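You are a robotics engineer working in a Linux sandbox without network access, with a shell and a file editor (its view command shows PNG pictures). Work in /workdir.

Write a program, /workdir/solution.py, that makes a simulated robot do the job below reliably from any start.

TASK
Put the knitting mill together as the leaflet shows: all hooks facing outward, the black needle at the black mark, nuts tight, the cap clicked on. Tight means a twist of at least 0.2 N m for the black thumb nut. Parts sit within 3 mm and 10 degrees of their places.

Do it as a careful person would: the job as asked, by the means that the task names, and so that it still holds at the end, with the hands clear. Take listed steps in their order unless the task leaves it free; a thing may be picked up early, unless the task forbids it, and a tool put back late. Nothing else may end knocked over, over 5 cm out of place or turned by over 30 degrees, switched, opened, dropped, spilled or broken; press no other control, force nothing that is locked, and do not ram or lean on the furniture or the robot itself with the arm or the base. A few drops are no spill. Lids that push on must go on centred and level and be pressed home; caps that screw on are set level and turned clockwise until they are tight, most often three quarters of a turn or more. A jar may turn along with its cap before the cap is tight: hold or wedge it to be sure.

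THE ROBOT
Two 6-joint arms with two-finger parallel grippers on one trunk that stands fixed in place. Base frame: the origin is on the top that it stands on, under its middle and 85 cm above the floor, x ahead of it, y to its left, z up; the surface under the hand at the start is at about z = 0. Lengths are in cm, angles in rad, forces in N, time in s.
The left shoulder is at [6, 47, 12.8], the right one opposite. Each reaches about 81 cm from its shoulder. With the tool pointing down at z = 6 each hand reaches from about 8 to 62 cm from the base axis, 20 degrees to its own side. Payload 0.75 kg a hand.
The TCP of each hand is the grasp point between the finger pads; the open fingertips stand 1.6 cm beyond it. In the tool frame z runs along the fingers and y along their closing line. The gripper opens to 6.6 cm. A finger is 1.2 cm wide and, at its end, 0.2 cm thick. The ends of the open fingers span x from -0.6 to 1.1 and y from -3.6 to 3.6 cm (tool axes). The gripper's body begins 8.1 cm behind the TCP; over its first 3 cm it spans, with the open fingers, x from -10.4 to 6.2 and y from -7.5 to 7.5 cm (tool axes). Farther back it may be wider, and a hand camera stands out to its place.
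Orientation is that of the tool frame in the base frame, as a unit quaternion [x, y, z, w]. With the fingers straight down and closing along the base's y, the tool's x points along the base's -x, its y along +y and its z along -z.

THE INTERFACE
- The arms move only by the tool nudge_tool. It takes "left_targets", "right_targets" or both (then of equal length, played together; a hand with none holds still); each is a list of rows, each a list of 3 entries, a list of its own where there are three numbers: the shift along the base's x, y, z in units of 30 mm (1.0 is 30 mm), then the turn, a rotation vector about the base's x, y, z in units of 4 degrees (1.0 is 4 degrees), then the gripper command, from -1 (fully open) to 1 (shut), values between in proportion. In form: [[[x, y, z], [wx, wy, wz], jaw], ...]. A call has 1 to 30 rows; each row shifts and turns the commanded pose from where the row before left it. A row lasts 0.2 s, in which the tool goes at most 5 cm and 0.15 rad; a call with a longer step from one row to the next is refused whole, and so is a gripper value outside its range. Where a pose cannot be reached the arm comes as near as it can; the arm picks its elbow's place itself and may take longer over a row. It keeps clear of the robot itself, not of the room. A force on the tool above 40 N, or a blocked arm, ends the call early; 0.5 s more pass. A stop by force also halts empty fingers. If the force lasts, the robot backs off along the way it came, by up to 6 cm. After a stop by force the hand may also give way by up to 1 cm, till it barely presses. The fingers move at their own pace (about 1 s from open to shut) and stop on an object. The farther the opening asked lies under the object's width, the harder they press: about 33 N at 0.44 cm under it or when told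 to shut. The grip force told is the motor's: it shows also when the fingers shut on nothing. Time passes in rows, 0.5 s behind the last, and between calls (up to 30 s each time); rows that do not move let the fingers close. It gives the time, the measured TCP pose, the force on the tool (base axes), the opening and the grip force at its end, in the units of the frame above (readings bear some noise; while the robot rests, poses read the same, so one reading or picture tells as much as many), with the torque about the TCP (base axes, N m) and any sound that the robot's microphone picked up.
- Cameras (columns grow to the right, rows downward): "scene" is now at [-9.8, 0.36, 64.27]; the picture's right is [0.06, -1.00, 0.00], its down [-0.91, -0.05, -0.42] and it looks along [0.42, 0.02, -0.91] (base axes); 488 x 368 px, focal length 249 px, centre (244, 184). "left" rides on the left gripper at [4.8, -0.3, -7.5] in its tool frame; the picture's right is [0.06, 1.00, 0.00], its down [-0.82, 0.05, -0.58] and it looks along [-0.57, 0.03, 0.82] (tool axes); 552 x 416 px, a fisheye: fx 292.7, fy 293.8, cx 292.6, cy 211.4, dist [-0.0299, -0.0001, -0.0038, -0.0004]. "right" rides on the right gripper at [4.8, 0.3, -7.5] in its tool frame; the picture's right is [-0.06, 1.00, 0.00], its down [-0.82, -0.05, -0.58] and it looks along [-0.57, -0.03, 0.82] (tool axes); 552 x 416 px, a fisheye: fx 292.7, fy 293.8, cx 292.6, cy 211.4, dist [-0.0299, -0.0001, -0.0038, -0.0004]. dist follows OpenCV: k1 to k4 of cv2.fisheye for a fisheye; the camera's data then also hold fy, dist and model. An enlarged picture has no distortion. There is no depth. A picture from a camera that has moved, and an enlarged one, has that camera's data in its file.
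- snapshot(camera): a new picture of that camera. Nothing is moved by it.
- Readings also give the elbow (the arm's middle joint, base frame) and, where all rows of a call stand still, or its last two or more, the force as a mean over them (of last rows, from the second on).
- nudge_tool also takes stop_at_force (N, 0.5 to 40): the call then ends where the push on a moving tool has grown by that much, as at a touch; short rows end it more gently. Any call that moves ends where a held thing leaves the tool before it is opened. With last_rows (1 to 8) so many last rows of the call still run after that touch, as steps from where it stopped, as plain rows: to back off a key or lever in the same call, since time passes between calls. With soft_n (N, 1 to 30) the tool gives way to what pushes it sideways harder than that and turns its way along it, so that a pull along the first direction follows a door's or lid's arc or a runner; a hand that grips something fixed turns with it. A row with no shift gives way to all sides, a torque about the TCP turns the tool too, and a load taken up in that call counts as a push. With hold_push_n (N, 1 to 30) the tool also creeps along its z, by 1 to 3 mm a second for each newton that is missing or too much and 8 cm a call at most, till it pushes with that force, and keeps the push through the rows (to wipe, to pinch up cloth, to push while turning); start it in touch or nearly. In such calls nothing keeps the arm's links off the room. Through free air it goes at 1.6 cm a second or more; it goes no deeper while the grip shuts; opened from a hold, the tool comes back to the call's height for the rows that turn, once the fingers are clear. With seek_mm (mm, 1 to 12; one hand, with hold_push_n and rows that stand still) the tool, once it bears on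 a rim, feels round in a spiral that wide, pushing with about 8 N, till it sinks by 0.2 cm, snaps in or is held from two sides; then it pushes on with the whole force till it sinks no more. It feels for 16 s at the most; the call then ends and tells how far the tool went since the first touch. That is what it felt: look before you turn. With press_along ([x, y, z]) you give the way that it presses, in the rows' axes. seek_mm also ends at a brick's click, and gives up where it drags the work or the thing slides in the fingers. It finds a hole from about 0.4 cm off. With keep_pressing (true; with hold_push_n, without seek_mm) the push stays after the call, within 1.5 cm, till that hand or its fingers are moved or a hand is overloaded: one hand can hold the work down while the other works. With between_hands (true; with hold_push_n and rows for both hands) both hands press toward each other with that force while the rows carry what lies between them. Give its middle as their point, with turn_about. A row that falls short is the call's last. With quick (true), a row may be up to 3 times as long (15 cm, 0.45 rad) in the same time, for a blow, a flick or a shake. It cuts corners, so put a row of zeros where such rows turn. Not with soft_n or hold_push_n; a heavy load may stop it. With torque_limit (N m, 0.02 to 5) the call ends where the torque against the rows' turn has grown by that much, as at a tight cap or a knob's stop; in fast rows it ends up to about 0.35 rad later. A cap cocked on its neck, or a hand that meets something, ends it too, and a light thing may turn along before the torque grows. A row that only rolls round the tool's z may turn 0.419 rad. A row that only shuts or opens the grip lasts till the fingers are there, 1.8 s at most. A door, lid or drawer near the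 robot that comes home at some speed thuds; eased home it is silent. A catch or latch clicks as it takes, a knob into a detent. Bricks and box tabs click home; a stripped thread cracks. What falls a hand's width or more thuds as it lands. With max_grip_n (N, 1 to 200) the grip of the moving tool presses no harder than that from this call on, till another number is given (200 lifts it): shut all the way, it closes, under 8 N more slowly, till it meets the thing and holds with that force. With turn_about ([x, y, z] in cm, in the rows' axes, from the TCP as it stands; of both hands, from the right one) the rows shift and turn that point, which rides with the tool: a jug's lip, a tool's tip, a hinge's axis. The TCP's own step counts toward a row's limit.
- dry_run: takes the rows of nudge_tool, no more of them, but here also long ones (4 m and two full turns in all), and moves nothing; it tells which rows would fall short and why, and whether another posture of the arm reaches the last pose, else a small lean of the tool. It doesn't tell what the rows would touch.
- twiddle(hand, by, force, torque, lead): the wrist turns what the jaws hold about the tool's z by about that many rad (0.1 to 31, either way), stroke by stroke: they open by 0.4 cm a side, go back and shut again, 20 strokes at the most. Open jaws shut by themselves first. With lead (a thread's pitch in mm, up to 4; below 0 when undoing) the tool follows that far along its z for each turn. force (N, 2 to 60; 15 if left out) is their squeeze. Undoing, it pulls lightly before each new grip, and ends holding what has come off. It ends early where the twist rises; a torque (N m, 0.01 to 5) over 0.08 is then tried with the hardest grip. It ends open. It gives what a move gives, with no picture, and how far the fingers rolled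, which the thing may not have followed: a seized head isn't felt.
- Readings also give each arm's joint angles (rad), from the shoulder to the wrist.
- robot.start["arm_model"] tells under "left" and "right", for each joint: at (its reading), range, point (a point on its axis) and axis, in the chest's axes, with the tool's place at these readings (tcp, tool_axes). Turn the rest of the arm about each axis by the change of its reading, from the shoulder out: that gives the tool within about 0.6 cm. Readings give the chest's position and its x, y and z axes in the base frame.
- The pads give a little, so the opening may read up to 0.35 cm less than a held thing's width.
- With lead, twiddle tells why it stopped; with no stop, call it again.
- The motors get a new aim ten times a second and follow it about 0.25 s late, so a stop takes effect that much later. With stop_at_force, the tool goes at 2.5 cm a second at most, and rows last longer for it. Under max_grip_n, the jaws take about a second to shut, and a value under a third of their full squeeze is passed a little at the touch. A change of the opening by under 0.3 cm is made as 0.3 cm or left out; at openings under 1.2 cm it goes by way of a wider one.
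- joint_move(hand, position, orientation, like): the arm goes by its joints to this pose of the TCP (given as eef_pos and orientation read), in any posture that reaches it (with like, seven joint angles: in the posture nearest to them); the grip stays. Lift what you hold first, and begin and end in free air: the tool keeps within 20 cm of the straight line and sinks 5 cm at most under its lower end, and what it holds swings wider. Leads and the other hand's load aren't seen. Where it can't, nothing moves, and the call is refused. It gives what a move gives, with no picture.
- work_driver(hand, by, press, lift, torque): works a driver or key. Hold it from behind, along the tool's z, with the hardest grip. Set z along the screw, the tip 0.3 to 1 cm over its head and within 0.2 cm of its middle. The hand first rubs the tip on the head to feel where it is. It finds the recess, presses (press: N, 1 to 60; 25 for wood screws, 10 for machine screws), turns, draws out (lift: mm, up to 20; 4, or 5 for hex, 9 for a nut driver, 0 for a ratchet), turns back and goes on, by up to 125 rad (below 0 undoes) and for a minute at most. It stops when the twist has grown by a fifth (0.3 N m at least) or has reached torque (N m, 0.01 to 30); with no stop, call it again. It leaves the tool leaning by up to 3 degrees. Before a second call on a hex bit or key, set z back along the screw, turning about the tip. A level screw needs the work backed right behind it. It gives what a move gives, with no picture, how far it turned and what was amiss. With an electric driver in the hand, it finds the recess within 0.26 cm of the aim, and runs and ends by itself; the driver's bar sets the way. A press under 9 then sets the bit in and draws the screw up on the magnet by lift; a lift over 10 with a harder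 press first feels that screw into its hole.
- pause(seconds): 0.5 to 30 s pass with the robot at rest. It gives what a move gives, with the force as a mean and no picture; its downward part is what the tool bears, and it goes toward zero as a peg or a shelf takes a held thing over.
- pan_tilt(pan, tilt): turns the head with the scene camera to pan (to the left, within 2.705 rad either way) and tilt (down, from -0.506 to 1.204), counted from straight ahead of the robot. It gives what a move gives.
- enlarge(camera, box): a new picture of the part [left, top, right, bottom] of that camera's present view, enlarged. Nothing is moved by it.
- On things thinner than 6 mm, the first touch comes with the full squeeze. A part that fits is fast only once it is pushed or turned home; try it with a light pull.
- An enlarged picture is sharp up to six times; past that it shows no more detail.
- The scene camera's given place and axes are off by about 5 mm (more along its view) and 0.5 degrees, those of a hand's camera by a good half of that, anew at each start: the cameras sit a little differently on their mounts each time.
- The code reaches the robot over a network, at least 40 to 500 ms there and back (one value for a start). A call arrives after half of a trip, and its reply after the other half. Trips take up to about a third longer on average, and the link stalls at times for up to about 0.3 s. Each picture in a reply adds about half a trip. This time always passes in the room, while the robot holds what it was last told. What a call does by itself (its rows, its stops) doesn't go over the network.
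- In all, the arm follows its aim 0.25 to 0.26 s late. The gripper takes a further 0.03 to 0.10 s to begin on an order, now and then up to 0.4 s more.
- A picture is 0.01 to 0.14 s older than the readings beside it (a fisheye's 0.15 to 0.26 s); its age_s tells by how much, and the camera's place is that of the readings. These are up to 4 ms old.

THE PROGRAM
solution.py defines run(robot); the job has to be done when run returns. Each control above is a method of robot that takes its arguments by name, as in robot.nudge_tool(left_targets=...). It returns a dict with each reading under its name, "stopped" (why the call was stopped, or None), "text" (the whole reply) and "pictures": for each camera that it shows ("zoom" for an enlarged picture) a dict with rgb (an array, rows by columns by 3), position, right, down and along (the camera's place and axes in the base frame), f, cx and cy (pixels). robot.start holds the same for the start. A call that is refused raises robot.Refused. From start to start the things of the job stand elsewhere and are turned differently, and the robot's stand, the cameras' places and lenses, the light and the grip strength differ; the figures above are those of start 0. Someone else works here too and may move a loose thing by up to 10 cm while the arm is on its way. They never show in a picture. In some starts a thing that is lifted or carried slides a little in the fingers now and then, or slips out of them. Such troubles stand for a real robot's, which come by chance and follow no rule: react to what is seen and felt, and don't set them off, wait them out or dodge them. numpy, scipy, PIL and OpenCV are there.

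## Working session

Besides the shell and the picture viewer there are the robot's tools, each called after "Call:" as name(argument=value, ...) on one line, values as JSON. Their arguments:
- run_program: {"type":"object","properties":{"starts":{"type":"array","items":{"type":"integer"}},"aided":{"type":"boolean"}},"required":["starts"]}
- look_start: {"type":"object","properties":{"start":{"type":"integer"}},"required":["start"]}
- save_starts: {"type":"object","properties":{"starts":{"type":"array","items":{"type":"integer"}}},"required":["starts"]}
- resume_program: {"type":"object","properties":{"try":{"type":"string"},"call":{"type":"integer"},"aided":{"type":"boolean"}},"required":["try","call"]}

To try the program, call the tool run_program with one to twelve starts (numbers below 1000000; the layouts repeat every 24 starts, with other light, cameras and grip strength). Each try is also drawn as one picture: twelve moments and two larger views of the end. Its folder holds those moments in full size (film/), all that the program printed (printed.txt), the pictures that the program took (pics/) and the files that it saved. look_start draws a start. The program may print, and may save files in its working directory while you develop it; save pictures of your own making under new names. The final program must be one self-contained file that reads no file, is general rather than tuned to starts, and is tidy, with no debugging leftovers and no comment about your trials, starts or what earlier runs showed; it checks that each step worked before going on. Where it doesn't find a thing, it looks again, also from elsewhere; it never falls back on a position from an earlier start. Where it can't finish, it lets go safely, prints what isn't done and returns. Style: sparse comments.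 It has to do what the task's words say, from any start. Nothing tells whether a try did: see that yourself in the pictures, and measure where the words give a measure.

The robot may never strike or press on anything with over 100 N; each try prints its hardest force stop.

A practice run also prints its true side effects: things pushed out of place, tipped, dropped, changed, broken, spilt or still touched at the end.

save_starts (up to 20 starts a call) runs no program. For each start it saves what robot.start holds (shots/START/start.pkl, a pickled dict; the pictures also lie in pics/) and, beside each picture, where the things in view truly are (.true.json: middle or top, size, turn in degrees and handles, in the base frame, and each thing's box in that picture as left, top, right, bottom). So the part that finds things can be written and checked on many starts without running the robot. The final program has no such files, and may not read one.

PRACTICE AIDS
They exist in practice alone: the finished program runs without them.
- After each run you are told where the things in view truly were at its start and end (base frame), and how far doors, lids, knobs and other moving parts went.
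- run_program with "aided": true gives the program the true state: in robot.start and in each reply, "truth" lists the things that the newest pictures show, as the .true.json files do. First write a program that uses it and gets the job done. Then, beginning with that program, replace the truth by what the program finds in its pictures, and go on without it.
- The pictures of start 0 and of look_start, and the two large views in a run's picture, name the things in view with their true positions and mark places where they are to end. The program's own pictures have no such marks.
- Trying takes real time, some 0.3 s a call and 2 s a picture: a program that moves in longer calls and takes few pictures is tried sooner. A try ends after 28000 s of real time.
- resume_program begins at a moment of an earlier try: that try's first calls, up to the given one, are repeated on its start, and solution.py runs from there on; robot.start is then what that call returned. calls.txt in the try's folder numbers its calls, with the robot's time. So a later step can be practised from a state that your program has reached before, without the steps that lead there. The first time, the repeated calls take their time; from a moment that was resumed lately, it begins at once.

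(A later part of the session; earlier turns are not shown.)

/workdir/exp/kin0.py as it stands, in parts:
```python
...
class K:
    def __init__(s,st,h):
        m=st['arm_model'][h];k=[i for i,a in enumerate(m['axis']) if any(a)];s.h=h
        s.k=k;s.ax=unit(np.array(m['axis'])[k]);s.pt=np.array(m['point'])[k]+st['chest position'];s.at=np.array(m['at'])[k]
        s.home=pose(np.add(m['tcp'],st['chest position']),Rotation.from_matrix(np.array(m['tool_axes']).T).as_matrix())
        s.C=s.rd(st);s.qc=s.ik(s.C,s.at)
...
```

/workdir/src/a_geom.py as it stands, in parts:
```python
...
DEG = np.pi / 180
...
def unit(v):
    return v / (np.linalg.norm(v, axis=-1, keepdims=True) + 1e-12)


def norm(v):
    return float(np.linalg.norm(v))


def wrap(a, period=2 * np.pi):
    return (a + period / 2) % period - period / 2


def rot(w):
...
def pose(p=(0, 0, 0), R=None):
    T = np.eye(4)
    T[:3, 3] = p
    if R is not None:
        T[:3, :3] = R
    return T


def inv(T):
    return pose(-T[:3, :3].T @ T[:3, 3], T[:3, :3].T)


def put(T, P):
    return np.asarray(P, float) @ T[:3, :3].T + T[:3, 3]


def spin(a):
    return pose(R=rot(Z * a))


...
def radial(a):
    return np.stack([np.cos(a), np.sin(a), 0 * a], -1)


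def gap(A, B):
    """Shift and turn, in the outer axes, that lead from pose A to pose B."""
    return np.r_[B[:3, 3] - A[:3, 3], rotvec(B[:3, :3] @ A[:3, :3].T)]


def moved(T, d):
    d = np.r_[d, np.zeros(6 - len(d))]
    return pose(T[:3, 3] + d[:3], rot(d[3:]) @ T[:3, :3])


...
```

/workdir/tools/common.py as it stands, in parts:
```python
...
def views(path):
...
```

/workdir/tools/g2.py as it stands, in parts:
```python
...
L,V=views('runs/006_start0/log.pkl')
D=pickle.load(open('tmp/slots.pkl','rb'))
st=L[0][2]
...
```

View /workdir/tmp/m.png

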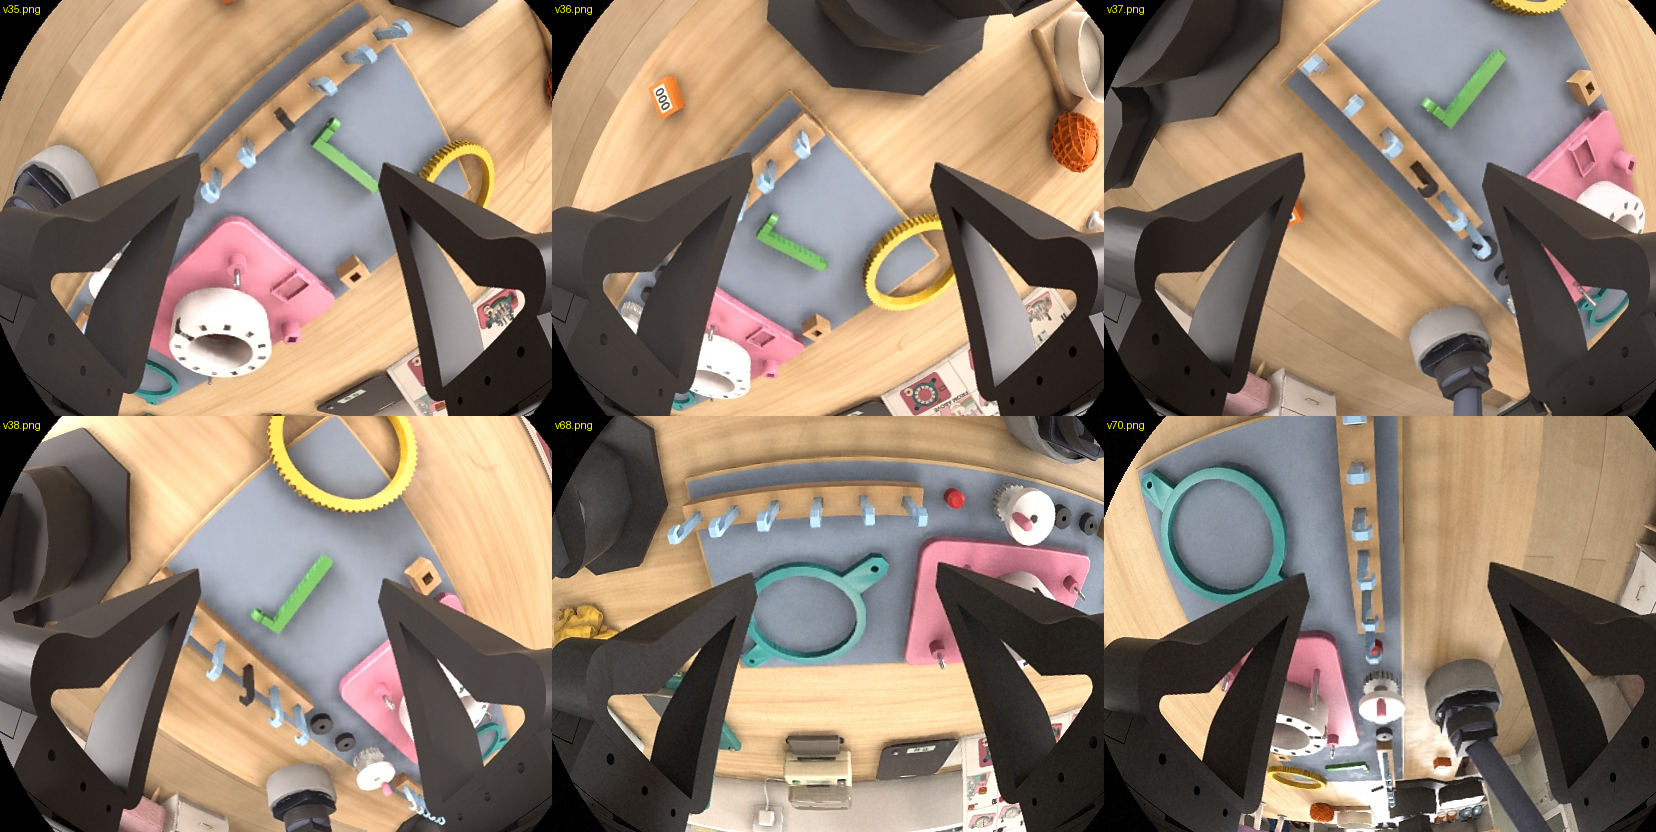

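```bash
cd /workdir; cat > src/b_vision.py <<'EOF'
# ---------------------------------------------------------------- vision

# hue and its tolerance in degrees, least saturation
HUES = {"pink": (343, 22, 0.12), "red": (0, 14, 0.5), "orange": (21, 11, 0.52),
        "yellow": (48, 10, 0.42), "green": (108, 34, 0.22), "teal": (173, 19, 0.3),
        "blue": (207, 28, 0.09), "wood": (32, 12, 0.2)}


def ramp(v, low, high):
    return np.clip((v - low) / (high - low), 0, 1)


def likeness(colour, rgb):
    """How much each pixel looks like the colour, from 0 to 1."""
    h, s, v = np.moveaxis(cv2.cvtColor(rgb.astype(np.float32), cv2.COLOR_RGB2HSV), -1, 0)
    if colour == "white":
        return ramp(v, 0.45, 0.7) * ramp(s, 0.24, 0.12)
    if colour == "black":
        return ramp(v, 0.52, 0.32) * ramp(s * v, 0.16, 0.08)
    hue, width, least = HUES[colour]
    return (ramp(abs(wrap(h - hue, 360)), 1.3 * width, 0.8 * width)
            * ramp(s, 0.75 * least, 1.2 * least) * ramp(v, 0.08, 0.18))


class View:
    def __init__(self, picture):
        self.rgb = np.asarray(picture["rgb"], np.float32) / 255
        axes = np.array([picture["right"], picture["down"], picture["along"]], float).T
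        self.T = pose(picture["position"], Rotation.from_matrix(axes).as_matrix())
        self.f = np.array([picture["f"], picture.get("fy", picture["f"])], float)
        self.c = np.array([picture["cx"], picture["cy"]], float) - 0.5
        self.dist = picture["dist"] if picture.get("model") == "fisheye" else None
        self.size = np.array(self.rgb.shape[1::-1])

    def stretch(self, angle):
        return 1 + sum(k * angle ** (2 * i + 2) for i, k in enumerate(self.dist))

    def project(self, P):
        Q = put(inv(self.T), P)
        if self.dist is None:
            return Q[..., :2] / np.maximum(Q[..., 2:], 1e-3) * self.f + self.c
        angle = np.minimum(np.arccos(np.clip(unit(Q)[..., 2:], -1, 1)), 1.5)
        return unit(Q[..., :2]) * angle * self.stretch(angle) * self.f + self.c

    def rays(self, uv):
        m = (np.asarray(uv, float) - self.c) / self.f
        if self.dist is None:
            d = np.concatenate([m, np.ones_like(m[..., :1])], -1)
        else:
            angle = r = np.linalg.norm(m, axis=-1, keepdims=True)
            for _ in range(6):
                angle = r / self.stretch(angle)
            d = np.concatenate([unit(m) * np.sin(angle), np.cos(angle)], -1)
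        return unit(d @ self.T[:3, :3].T)

    def on_plane(self, uv, z):
        d = self.rays(uv)
        return self.T[:3, 3] + d * (z - self.T[2, 3]) / np.minimum(d[..., 2:], -1e-3)

    def shows(self, uv, margin=3):
        inside = ((uv > margin) & (uv < self.size - 1 - margin)).all(-1)
        if self.dist is not None:
            inside &= np.linalg.norm((uv - self.c) / self.f, axis=-1) < 0.93
        return inside

    def sample(self, uv):
        uv = uv.astype(np.float32)
        return cv2.remap(self.rgb, uv[..., 0], uv[..., 1], cv2.INTER_CUBIC,
                         borderMode=cv2.BORDER_REPLICATE).clip(0, 1)


class Solid:
    """A convex body less some convex holes, with points strewn along its edges."""

    def __init__(self, corners, colour, holes=(), step=0.15, traced=True):
        self.corners = corners = np.asarray(corners, float)
        self.colour, self.holes, self.traced = colour, holes, traced
        hull = ConvexHull(corners)
        self.planes = np.unique(hull.equations.round(5), axis=0)
        self.middle = (corners.min(0) + corners.max(0)) / 2
        self.radius = np.linalg.norm(corners - self.middle, axis=1).max()
        rows = []
        for i, others in enumerate(hull.neighbors):
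            for k, j in enumerate(others):
                n, m = hull.equations[i, :3], hull.equations[j, :3]
                if j > i and n @ m < 0.9999:
                    a, b = corners[np.delete(hull.simplices[i], k)]
                    count = max(1, round(norm(b - a) / step))
                    rows += [(a + (b - a) * (t + 0.5) / count, (b - a) / count, n, m)
                             for t in range(count)]
        self.edges = np.array(rows)
        rims = [h.edges[abs(self.depth(h.edges[:, 0])) < 2e-3] for h in holes if h.traced]
        self.rims = np.concatenate(rims) if rims else self.edges[:0]

    def depth(self, P):
        return -(P @ self.planes[:, :3].T + self.planes[:, 3]).max(-1)

    def span(self, eye, rays):
        slope = rays @ self.planes[:, :3].T
        slope[abs(slope) < 1e-9] = 1e-9
        t = -(self.planes[:, :3] @ eye + self.planes[:, 3]) / slope
        return np.where(slope < 0, t, -1e9).max(1), np.where(slope > 0, t, 1e9).min(1)

    def hit(self, eye, rays):
        enter, leave = self.span(eye, rays)
        colours = np.full(len(rays), self.colour, object)
        for hole in self.holes:
            a, b = hole.span(eye, rays)
            through = (a < enter + 0.01) & (b > enter) & (b > a)
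            enter = np.where(through, b, enter)
            colours[through] = hole.colour
        return np.where((enter < leave - 0.01) & (enter > 0), enter, np.inf), colours

    def outline(self, eye):
        to_eye = eye - self.edges[:, 0]
        front = (self.edges[:, 2:] * to_eye[:, None]).sum(-1) > 0
        return np.concatenate([self.edges[front[:, 0] != front[:, 1]], self.rims])[:, :2]


def cast(things, eye, rays):
    """Distance and colour of what each ray meets first among (solids, pose) pairs."""
    depth = np.full(len(rays), np.inf)
    colours = np.full(len(rays), "", object)
    for solids, T in things:
        e, d = put(inv(T), eye), rays @ T[:3, :3]
        for solid in solids:
            v = solid.middle - e
            near = np.flatnonzero(v @ v - (d @ v) ** 2 < solid.radius ** 2)
            if len(near):
                t, c = solid.hit(e, d[near])
                first = t < depth[near]
                depth[near[first]], colours[near[first]] = t[first], c[first]
    return depth, colours


def contour(view, shape, T, others):
    """Outline points of the shape that the view should show, with the colours beside them."""
    eye = view.T[:3, 3]
    parts = [(s.outline(put(inv(T), eye)), s.colour) for s in shape if s.traced]
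    edges = np.concatenate([e for e, _ in parts])
    own = np.concatenate([np.full(len(e), c, object) for e, c in parts])
    P, run = put(T, edges[:, 0]), edges[:, 1] @ T[:3, :3].T
    uv = view.project(P)
    length = np.linalg.norm(view.project(P + run) - uv, axis=1)
    keep = view.shows(uv) & (np.diff(np.floor(np.cumsum(length) / 2.5), prepend=0) > 0)
    local, P, run, own = edges[keep, 0], P[keep], run[keep], own[keep]
    distance = np.linalg.norm(P - eye, axis=1)
    ray = unit(P - eye)
    side = unit(np.cross(ray, run)) * 1.3 / view.f[0]
    depth, colours = cast([(shape, T)] + list(others), eye,
                          unit(np.concatenate([ray, ray + side, ray - side])))
    (_, plus, minus), depth = colours.reshape(3, -1), depth.reshape(3, -1)
    keep = (depth[0] > distance - 0.12) & ((plus == own) != (minus == own))
    keep &= np.where(plus == own, depth[2], depth[1]) > distance - 0.5
    side[plus == own] *= -1
    uv = view.project(P)
    tangent = unit(view.project(P + 0.1 * run) - uv)
    normal = tangent[:, ::-1] * [1, -1]
    normal *= np.sign(((view.project(P + side * distance[:, None]) - uv) * normal).sum(1))[:, None]
    beyond = np.where(plus == own, minus, plus)
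    return local[keep], uv[keep], normal[keep], own[keep], beyond[keep]


def find_edges(view, uv, normal, own, beyond, reach):
    """The best colour edge along each normal: its offset in pixels and its weight."""
    steps = np.arange(-reach - 2.5, reach + 2.6, 0.5)
    line = uv[:, None] + normal[:, None] * steps[:, None]
    aside = normal[:, None, ::-1] * [1, -1]
    rgb = sum(view.sample(line + k * aside) for k in (-0.8, 0, 0.8)) / 3
    slope = np.linalg.norm(ndimage.gaussian_filter1d(rgb, 1.3, 1, order=1), axis=2)
    like = np.zeros(slope.shape)
    for colour in set(own):
        like[own == colour] = likeness(colour, rgb[own == colour])
    dark = beyond == "hole"
    light = rgb[dark].mean(2)
    like[dark] = ramp(light / (light.max(1, keepdims=True) + 1e-3), 0.45, 0.9)
    fall = np.maximum(like[:, 1:-9] - like[:, 9:-1], like[:, 3:-7] - like[:, 7:-3]).clip(0, 1)
    left, mid, right = slope[:, 4:-6], slope[:, 5:-5], slope[:, 6:-4]
    weight = ramp(fall, 0.1, 0.5) * ramp(mid, 0.008, 0.03) * ((mid >= left) & (mid > right))
    best = (weight * np.sqrt(mid) * np.exp(-(steps[5:-5] / reach) ** 2)).argmax(1)
    a, b, c, w = (v[np.arange(len(uv)), best] for v in (left, mid, right, weight))
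    return steps[5:-5][best] + 0.25 * (a - c) / np.minimum(a - 2 * b + c, -1e-6), w


def spread(shift, turn, axes=None):
    """Information matrix of a pose that is known to these cm and degrees along the axes."""
    sigma = np.r_[np.ones(3) * shift, np.ones(3) * turn * DEG]
    B = np.kron(np.eye(2), np.eye(3) if axes is None else axes[:3, :3])
    return B @ np.diag(sigma ** -2.0) @ B.T


class Fit:
    """The pose that lays a shape's outline on the edges in some views."""

    def __init__(self, views, shape, guess, prior, others=(), reaches=(7, 4, 2.5, 2), start=None):
        self.T = guess if start is None else start
        self.info, self.share, self.count = np.zeros((6, 6)), 0.0, 0.0
        for reach in reaches:
            found = []
            for view in views:
                local, uv, normal, own, beyond = contour(view, shape, self.T, view.hands + list(others))
                if len(uv):
                    offset, weight = find_edges(view, uv, normal, own, beyond, reach)
                    found.append((view, local, uv + normal * offset[:, None], normal, weight))
            if not found:
                return
            self.settle(found, guess, prior, reach)
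        self.found = found

    def settle(self, found, guess, prior, reach):
        weight = np.concatenate([f[4] for f in found])
        for scale in np.maximum(reach * np.array([1.0, 0.6, 0.4, 0.3]), 0.7):
            J, miss = [], []
            for view, local, target, normal, _ in found:
                P = put(self.T, local)
                uv = view.project(P)
                g = np.stack([((view.project(P + 1e-3 * e) - uv) * normal).sum(1) for e in (X, Y, Z)], 1)
                J.append(1e3 * np.c_[g, np.cross(P - self.T[:3, 3], g)])
                miss.append(((target - uv) * normal).sum(1))
            J, miss = np.concatenate(J), np.concatenate(miss)
            w = weight / (1 + (miss / scale) ** 2) ** 2
            trust = w / (0.6 + 0.12 * reach) ** 2
            self.info = J.T @ (J * trust[:, None])
            pull = J.T @ (miss * trust) + prior @ gap(self.T, guess)
            self.T = moved(self.T, np.linalg.solve(self.info + prior, pull))
        self.count = float(w.sum())
        self.share = self.count / len(w)


EOF
cat > src/c_kit.py <<'EOF'
# ---------------------------------------------------------------- the kit's shapes

def prism(outline, low, high):
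    return np.array([[x, y, z] for z in (low, high) for x, y in outline])


def box(x, y, z):
    return np.array([[a, b, c] for a in x for b in y for c in z], float)


def disc(radius, low, high, sides=32, at=(0, 0)):
    return prism(radius * radial(np.arange(sides) * 2 * np.pi / sides)[:, :2] + at, low, high)


def rounded(x, y, radius):
    a = np.linspace(0, np.pi / 2, 6)
    return [(cx + sx * radius * (np.cos(t) - 1), cy + sy * radius * (np.sin(t) - 1))
            for cx, sx in zip(x, (-1, 1)) for cy, sy in zip(y, (-1, 1)) for t in a]


def hole(corners, colour="hole", traced=True, step=0.15):
    return Solid(corners, colour, step=step, traced=traced)


EOF
cat > tools/dev.py <<'EOF'
import pickle,sys,glob,json
from scipy.optimize import least_squares
for f in ('a_geom','b_vision','c_kit'): exec(open(f'/workdir/src/{f}.py').read())
np.set_printoptions(precision=3, suppress=True, linewidth=200)
def oldviews(path):
    L=pickle.load(open(path,'rb'));out=[];last=None
    for n,k,r in L:
        if 'left_eef_pos' in r: last=r
        if n in('snapshot','enlarge'):
            c=View(list(r['pictures'].values())[0]);c.name=k['camera'];c.r=last;c.zoom=n=='enlarge';c.hands=[];out.append(c)
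    return L,out
def overlay(view,things,scale=3,box=None,fit=None):
    im=cv2.resize((view.rgb*255).clip(0,255).astype(np.uint8),None,fx=scale,fy=scale,interpolation=cv2.INTER_CUBIC)
    for i,(s,T) in enumerate(things):
        _,uv,*_=contour(view,s,T,view.hands+things[:i]+things[i+1:])
        for u in (uv+.5)*scale-.5: cv2.circle(im,tuple(np.round(u*16).astype(int)),10,(0,0,255),-1,cv2.LINE_AA,4)
    if box is not None: im=im[int(box[1]*scale):int(box[3]*scale),int(box[0]*scale):int(box[2]*scale)]
    return im
def sheet(ims,cols,out='/workdir/tmp/m.png'):
    h=max(i.shape[0] for i in ims);w=max(i.shape[1] for i in ims)
    M=np.zeros((h*((len(ims)+cols-1)//cols),w*cols,3),np.uint8)
    for k,i in enumerate(ims): M[k//cols*h:k//cols*h+i.shape[0],k%cols*w:k%cols*w+i.shape[1]]=i
    cv2.imwrite(out,M[...,::-1])
def ortho(view,z,xr,yr,res=40):
    xx,yy=np.meshgrid(np.arange(xr[1],xr[0],-1/res),np.arange(yr[1],yr[0],-1/res),indexing='ij')
    im=(view.sample(view.project(np.stack([xx,yy,0*xx+z],-1)))*255).astype(np.uint8)
    for x in range(int(np.ceil(xr[0])),int(xr[1])+1):
        for y in range(int(np.ceil(yr[0])),int(yr[1])+1):
            cv2.circle(im,(int((yr[1]-y)*res),int((xr[1]-x)*res)),1,(0,0,255),-1)
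    return im
EOF
cat > tools/g3.py <<'EOF'
exec(open('/workdir/tools/dev.py').read())
L,V=oldviews('runs/006_start0/log.pkl')
# rough measurement from the scene zoom
v=V[0];s=1.1
for name,uv,z in (('studL top',(61,260),5.9),('studL boss',(68,297),4),('studR top',(480,55),5.9),('studR boss',(471,93),4),('shaft top',(460,272),7.1),('shaft foot',(447,331),2.1),('sock',(161,27),6.1),('frame a',(0,126),2.6),('frame b',(89,126),2.6),('frame c',(88,181),2.6),('base far',(300,32),2.1),('base near',(300,386),2.1),('drum foot',(276,322),2.1),('drum out',(133,142),7.1),('drum out',(420,145),7.1),('drum in',(185,141),7.1),('drum in',(367,143),7.1),('slot',(146,134),7.1),('slot',(168,147),7.1)):
    print(name,v.on_plane(np.array(uv)/s,z)-[23.6,0.67,0])
print(V[5].on_plane(np.array([(1575-1072,740-404)])/s,2.1),V[6-1].T[:3,3])
print(V[5].on_plane(np.array([(545-536,600-404)])/s,2.1) if 0 else '', V[4].on_plane(np.array([(566-536,620-404)])/s,2.1),V[5].on_plane(np.array([(1398-1072,620-404)])/s,2.1))
EOF
python3 tools/g3.py
```

```text
studL top [-4.682  8.424  5.9  ]
studL boss [-5.4    8.342  4.   ]
studR top [ 4.862 -8.476  5.9  ]
studR boss [ 4.201 -8.261  4.   ]
shaft top [-5.767 -7.102  7.1  ]
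shaft foot [-6.031 -7.024  2.1  ]
sock [6.096 4.84  6.1  ]
frame a [ 3.387 11.944  2.6  ]
frame b [3.392 8.106 2.6  ]
frame c [0.69 8.01 2.6 ]
base far [ 8.565 -0.999  2.1  ]
base near [-8.473 -0.986  2.1  ]
drum foot [-5.636 -0.     2.1  ]
drum out [-0.038  5.677  7.1  ]
drum out [-0.159 -5.738  7.1  ]
drum in [0.011 3.609 7.1  ]
drum in [-0.071 -3.633  7.1  ]
slot [0.33  5.173 7.1  ]
slot [-0.265  4.277  7.1  ]
[[20.348  5.038  2.1  ]] [-9.9   0.01 64.18]
 [[ 22.905 -11.35    2.1  ]] [[26.098 12.859  2.1  ]]
```

```bash
cd /workdir; cat >> tools/dev.py <<'EOF'
def allsolids(shape): return [x for s in shape for x in [s]+list(s.holes)]
def refine(build,par,obs,fixed=(),rounds=3,reach=3,sig=0.3,quiet=False):
    """obs: list of dict(views,T,prior,others); build(par)->shape"""
    names=[k for k in par if k not in fixed];par=dict(par);par0=dict(par)
    for it in range(rounds):
        shape=build(par);S=allsolids(shape);C=np.concatenate([s.corners for s in S])
        dC=np.array([(np.concatenate([s.corners for s in allsolids(build({**par,k:par[k]+1e-3}))])-C)/1e-3 for k in names])
        PP=[];DD=[];o0=0
        for s in S:
            n=len(s.corners)
            for P,run in s.edges[:,:2]:
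                v=s.corners-P;t=v@unit(run);on=np.linalg.norm(v-t[:,None]*unit(run),axis=1)<1e-4
                i=np.where(on&(t<0),t,-1e9).argmax();j=np.where(on&(t>0),t,1e9).argmin();w=-t[i]/(t[j]-t[i])
                PP.append(P);DD.append((1-w)*dC[:,o0+i]+w*dC[:,o0+j])
            o0+=n
        from scipy.spatial import cKDTree
        tree=cKDTree(PP);DD=np.array(DD);n=len(names)+1
        H=np.diag([sig**-2]*(n-1)+[1.]);g=np.r_[[(par0[k]-par[k])/sig**2 for k in names],0];e2=0;ws=0
        for o in obs:
            o.setdefault('T0',o['T'])
            f=Fit(o['views'],shape,o['T0'],o['prior'],o.get('others',()),reaches=(reach+2,reach,reach),start=o['T']);o['T']=f.T;o['fit']=f
            if not hasattr(f,'found'): continue
            J=[];M=[];W=[]
            for view,local,target,normal,w in f.found:
                P=put(f.T,local);uv=view.project(P)
                G=1e3*np.stack([((view.project(P+1e-3*e)-uv)*normal).sum(1) for e in np.eye(3)],1)
                D=DD[tree.query(local)[1]]@f.T[:3,:3].T
                J.append(np.c_[np.einsum('nkj,nj->nk',D,G),np.ones(len(G)),G,np.cross(P-f.T[:3,3],G)]);m=((target-uv)*normal).sum(1)
                M.append(m);W.append(w/(1+(m/(reach/2.5))**2)**2)
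            J=np.concatenate(J);M=np.concatenate(M);W=np.concatenate(W)
            A=J.T@(J*W[:,None]);b=J.T@(M*W);A[n:,n:]+=o['prior'];b[n:]+=o['prior']@gap(f.T,o['T0'])
            K=A[:n,n:]@np.linalg.inv(A[n:,n:]);H+=A[:n,:n]-K@A[n:,:n];g+=b[:n]-K@b[n:];e2+=W@M**2;ws+=W.sum()
        d=np.linalg.solve(H,g)
        for k,x in zip(names,d): par[k]+=x
        if not quiet: print('round',it,'rms %.3f'%np.sqrt(e2/ws),'bias px %.2f'%d[-1],'step %.3f'%abs(d[:-1]).max())
    sd=np.sqrt(np.diag(np.linalg.inv(H)))
    print(', '.join('%s=%.3f(%.0f)'%(k,par[k],1000*s) for k,s in zip(names,sd)))
    return par
EOF
cat > tools/g4.py <<'EOF'
exec(open('/workdir/tools/dev.py').read())
L,V=oldviews('runs/006_start0/log.pkl')
D=pickle.load(open('tmp/slots.pkl','rb'))
class P(dict): __getattr__=dict.__getitem__
def build(p):
    p=P(p)
    slots=[hole(put(spin(k*30*DEG),box((p.r-p.sr/2,p.r+p.sr/2),(-p.st/2,p.st/2),(4,p.top))),traced=k!=6,step=0.2) for k in range(12)]
    drum=Solid(disc(p.R,p.deck,p.top,48),'white',slots+[hole(disc(p.Ri,p.deck,p.top,48),'white',step=.3)],step=.3)
    plate=Solid(prism(rounded((p.x0,p.x1),(p.y0,p.y1),p.rc),p.low,p.deck),'pink',step=.3)
    T=pose([p.sx,p.sy,0],rot(Z*p.sa))
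    sock=Solid(put(T,disc(p.sR,p.deck,p.sz)),'pink',[hole(put(T,box((-p.sw/2,p.sw/2),(-p.sw/2,p.sw/2),(3,p.sz))))])
    return [drum,plate,sock]
par=dict(r=4.8,sr=.9,st=.65,top=7.1,R=5.7,Ri=3.6,deck=2.1,x0=-8.5,x1=8.5,y0=-12,y1=12.1,rc=1.5,low=0.95,sx=6.2,sy=4.9,sa=38*DEG,sR=1.1,sz=6.1,sw=1.0)
a=np.radians(np.arange(12)*30);S=np.c_[4.8*np.cos(a),4.8*np.sin(a),np.full(12,7.1)]
obs=[]
for i,k,uv in D[::2]:
    v=V[i];M=pose([24,0,0])
    o=least_squares(lambda x:(v.project(put(moved(M,x),S[k]))-uv).ravel(),np.zeros(6),loss='soft_l1')
    if np.sqrt((o.fun**2).mean())<.3: obs.append(dict(views=[v],T=moved(M,o.x),prior=spread(1,5)))
par=refine(build,par,obs,fixed=('r','top'),rounds=4)
print([round(o['fit'].share,2) for o in obs])
sh=build(par)
f=Fit([V[0]],sh,pose([23.6,.67,0]),spread(1,1));print(f.share,gap(np.eye(4),f.T))
sheet([overlay(obs[3]['views'][0],[(sh,obs[3]['T'])],2,(100,0,500,330)),overlay(obs[15]['views'][0],[(sh,obs[15]['T'])],2,(100,0,500,330)),overlay(V[0],[(sh,f.T)],1.7)],2)
pickle.dump((par,[(V.index(o['views'][0]),o['T']) for o in obs],f.T),open('tmp/mill.pkl','wb'))
EOF
time python3 tools/g4.py
```

```text
round 0 rms 0.494 bias px -0.13 step 0.473
round 1 rms 0.387 bias px -0.30 step 0.543
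round 2 rms 0.379 bias px -0.46 step 0.265
round 3 rms 0.389 bias px -0.54 step 0.071
sr=0.736(17), st=0.535(16), R=5.792(9), Ri=3.609(9), deck=2.412(24), x0=-8.734(15), x1=8.693(19), y0=-12.097(22), y1=12.100(18), rc=1.978(21), low=1.111(174), sx=7.119(17), sy=5.023(9), sa=0.622(24), sR=1.198(15), sz=4.749(31), sw=0.933(24)
[0.6, 0.56, 0.54, 0.66, 0.67, 0.5, 0.62, 0.59, 0.69, 0.62, 0.6, 0.61, 0.65, 0.57, 0.47, 0.66, 0.56, 0.52, 0.7, 0.49]
0.41423244275535265 [23.885  0.813 -0.781  0.025  0.006 -0.   ]
real	0m6.924s
user	0m6.794s
sys	0m0.288s
```

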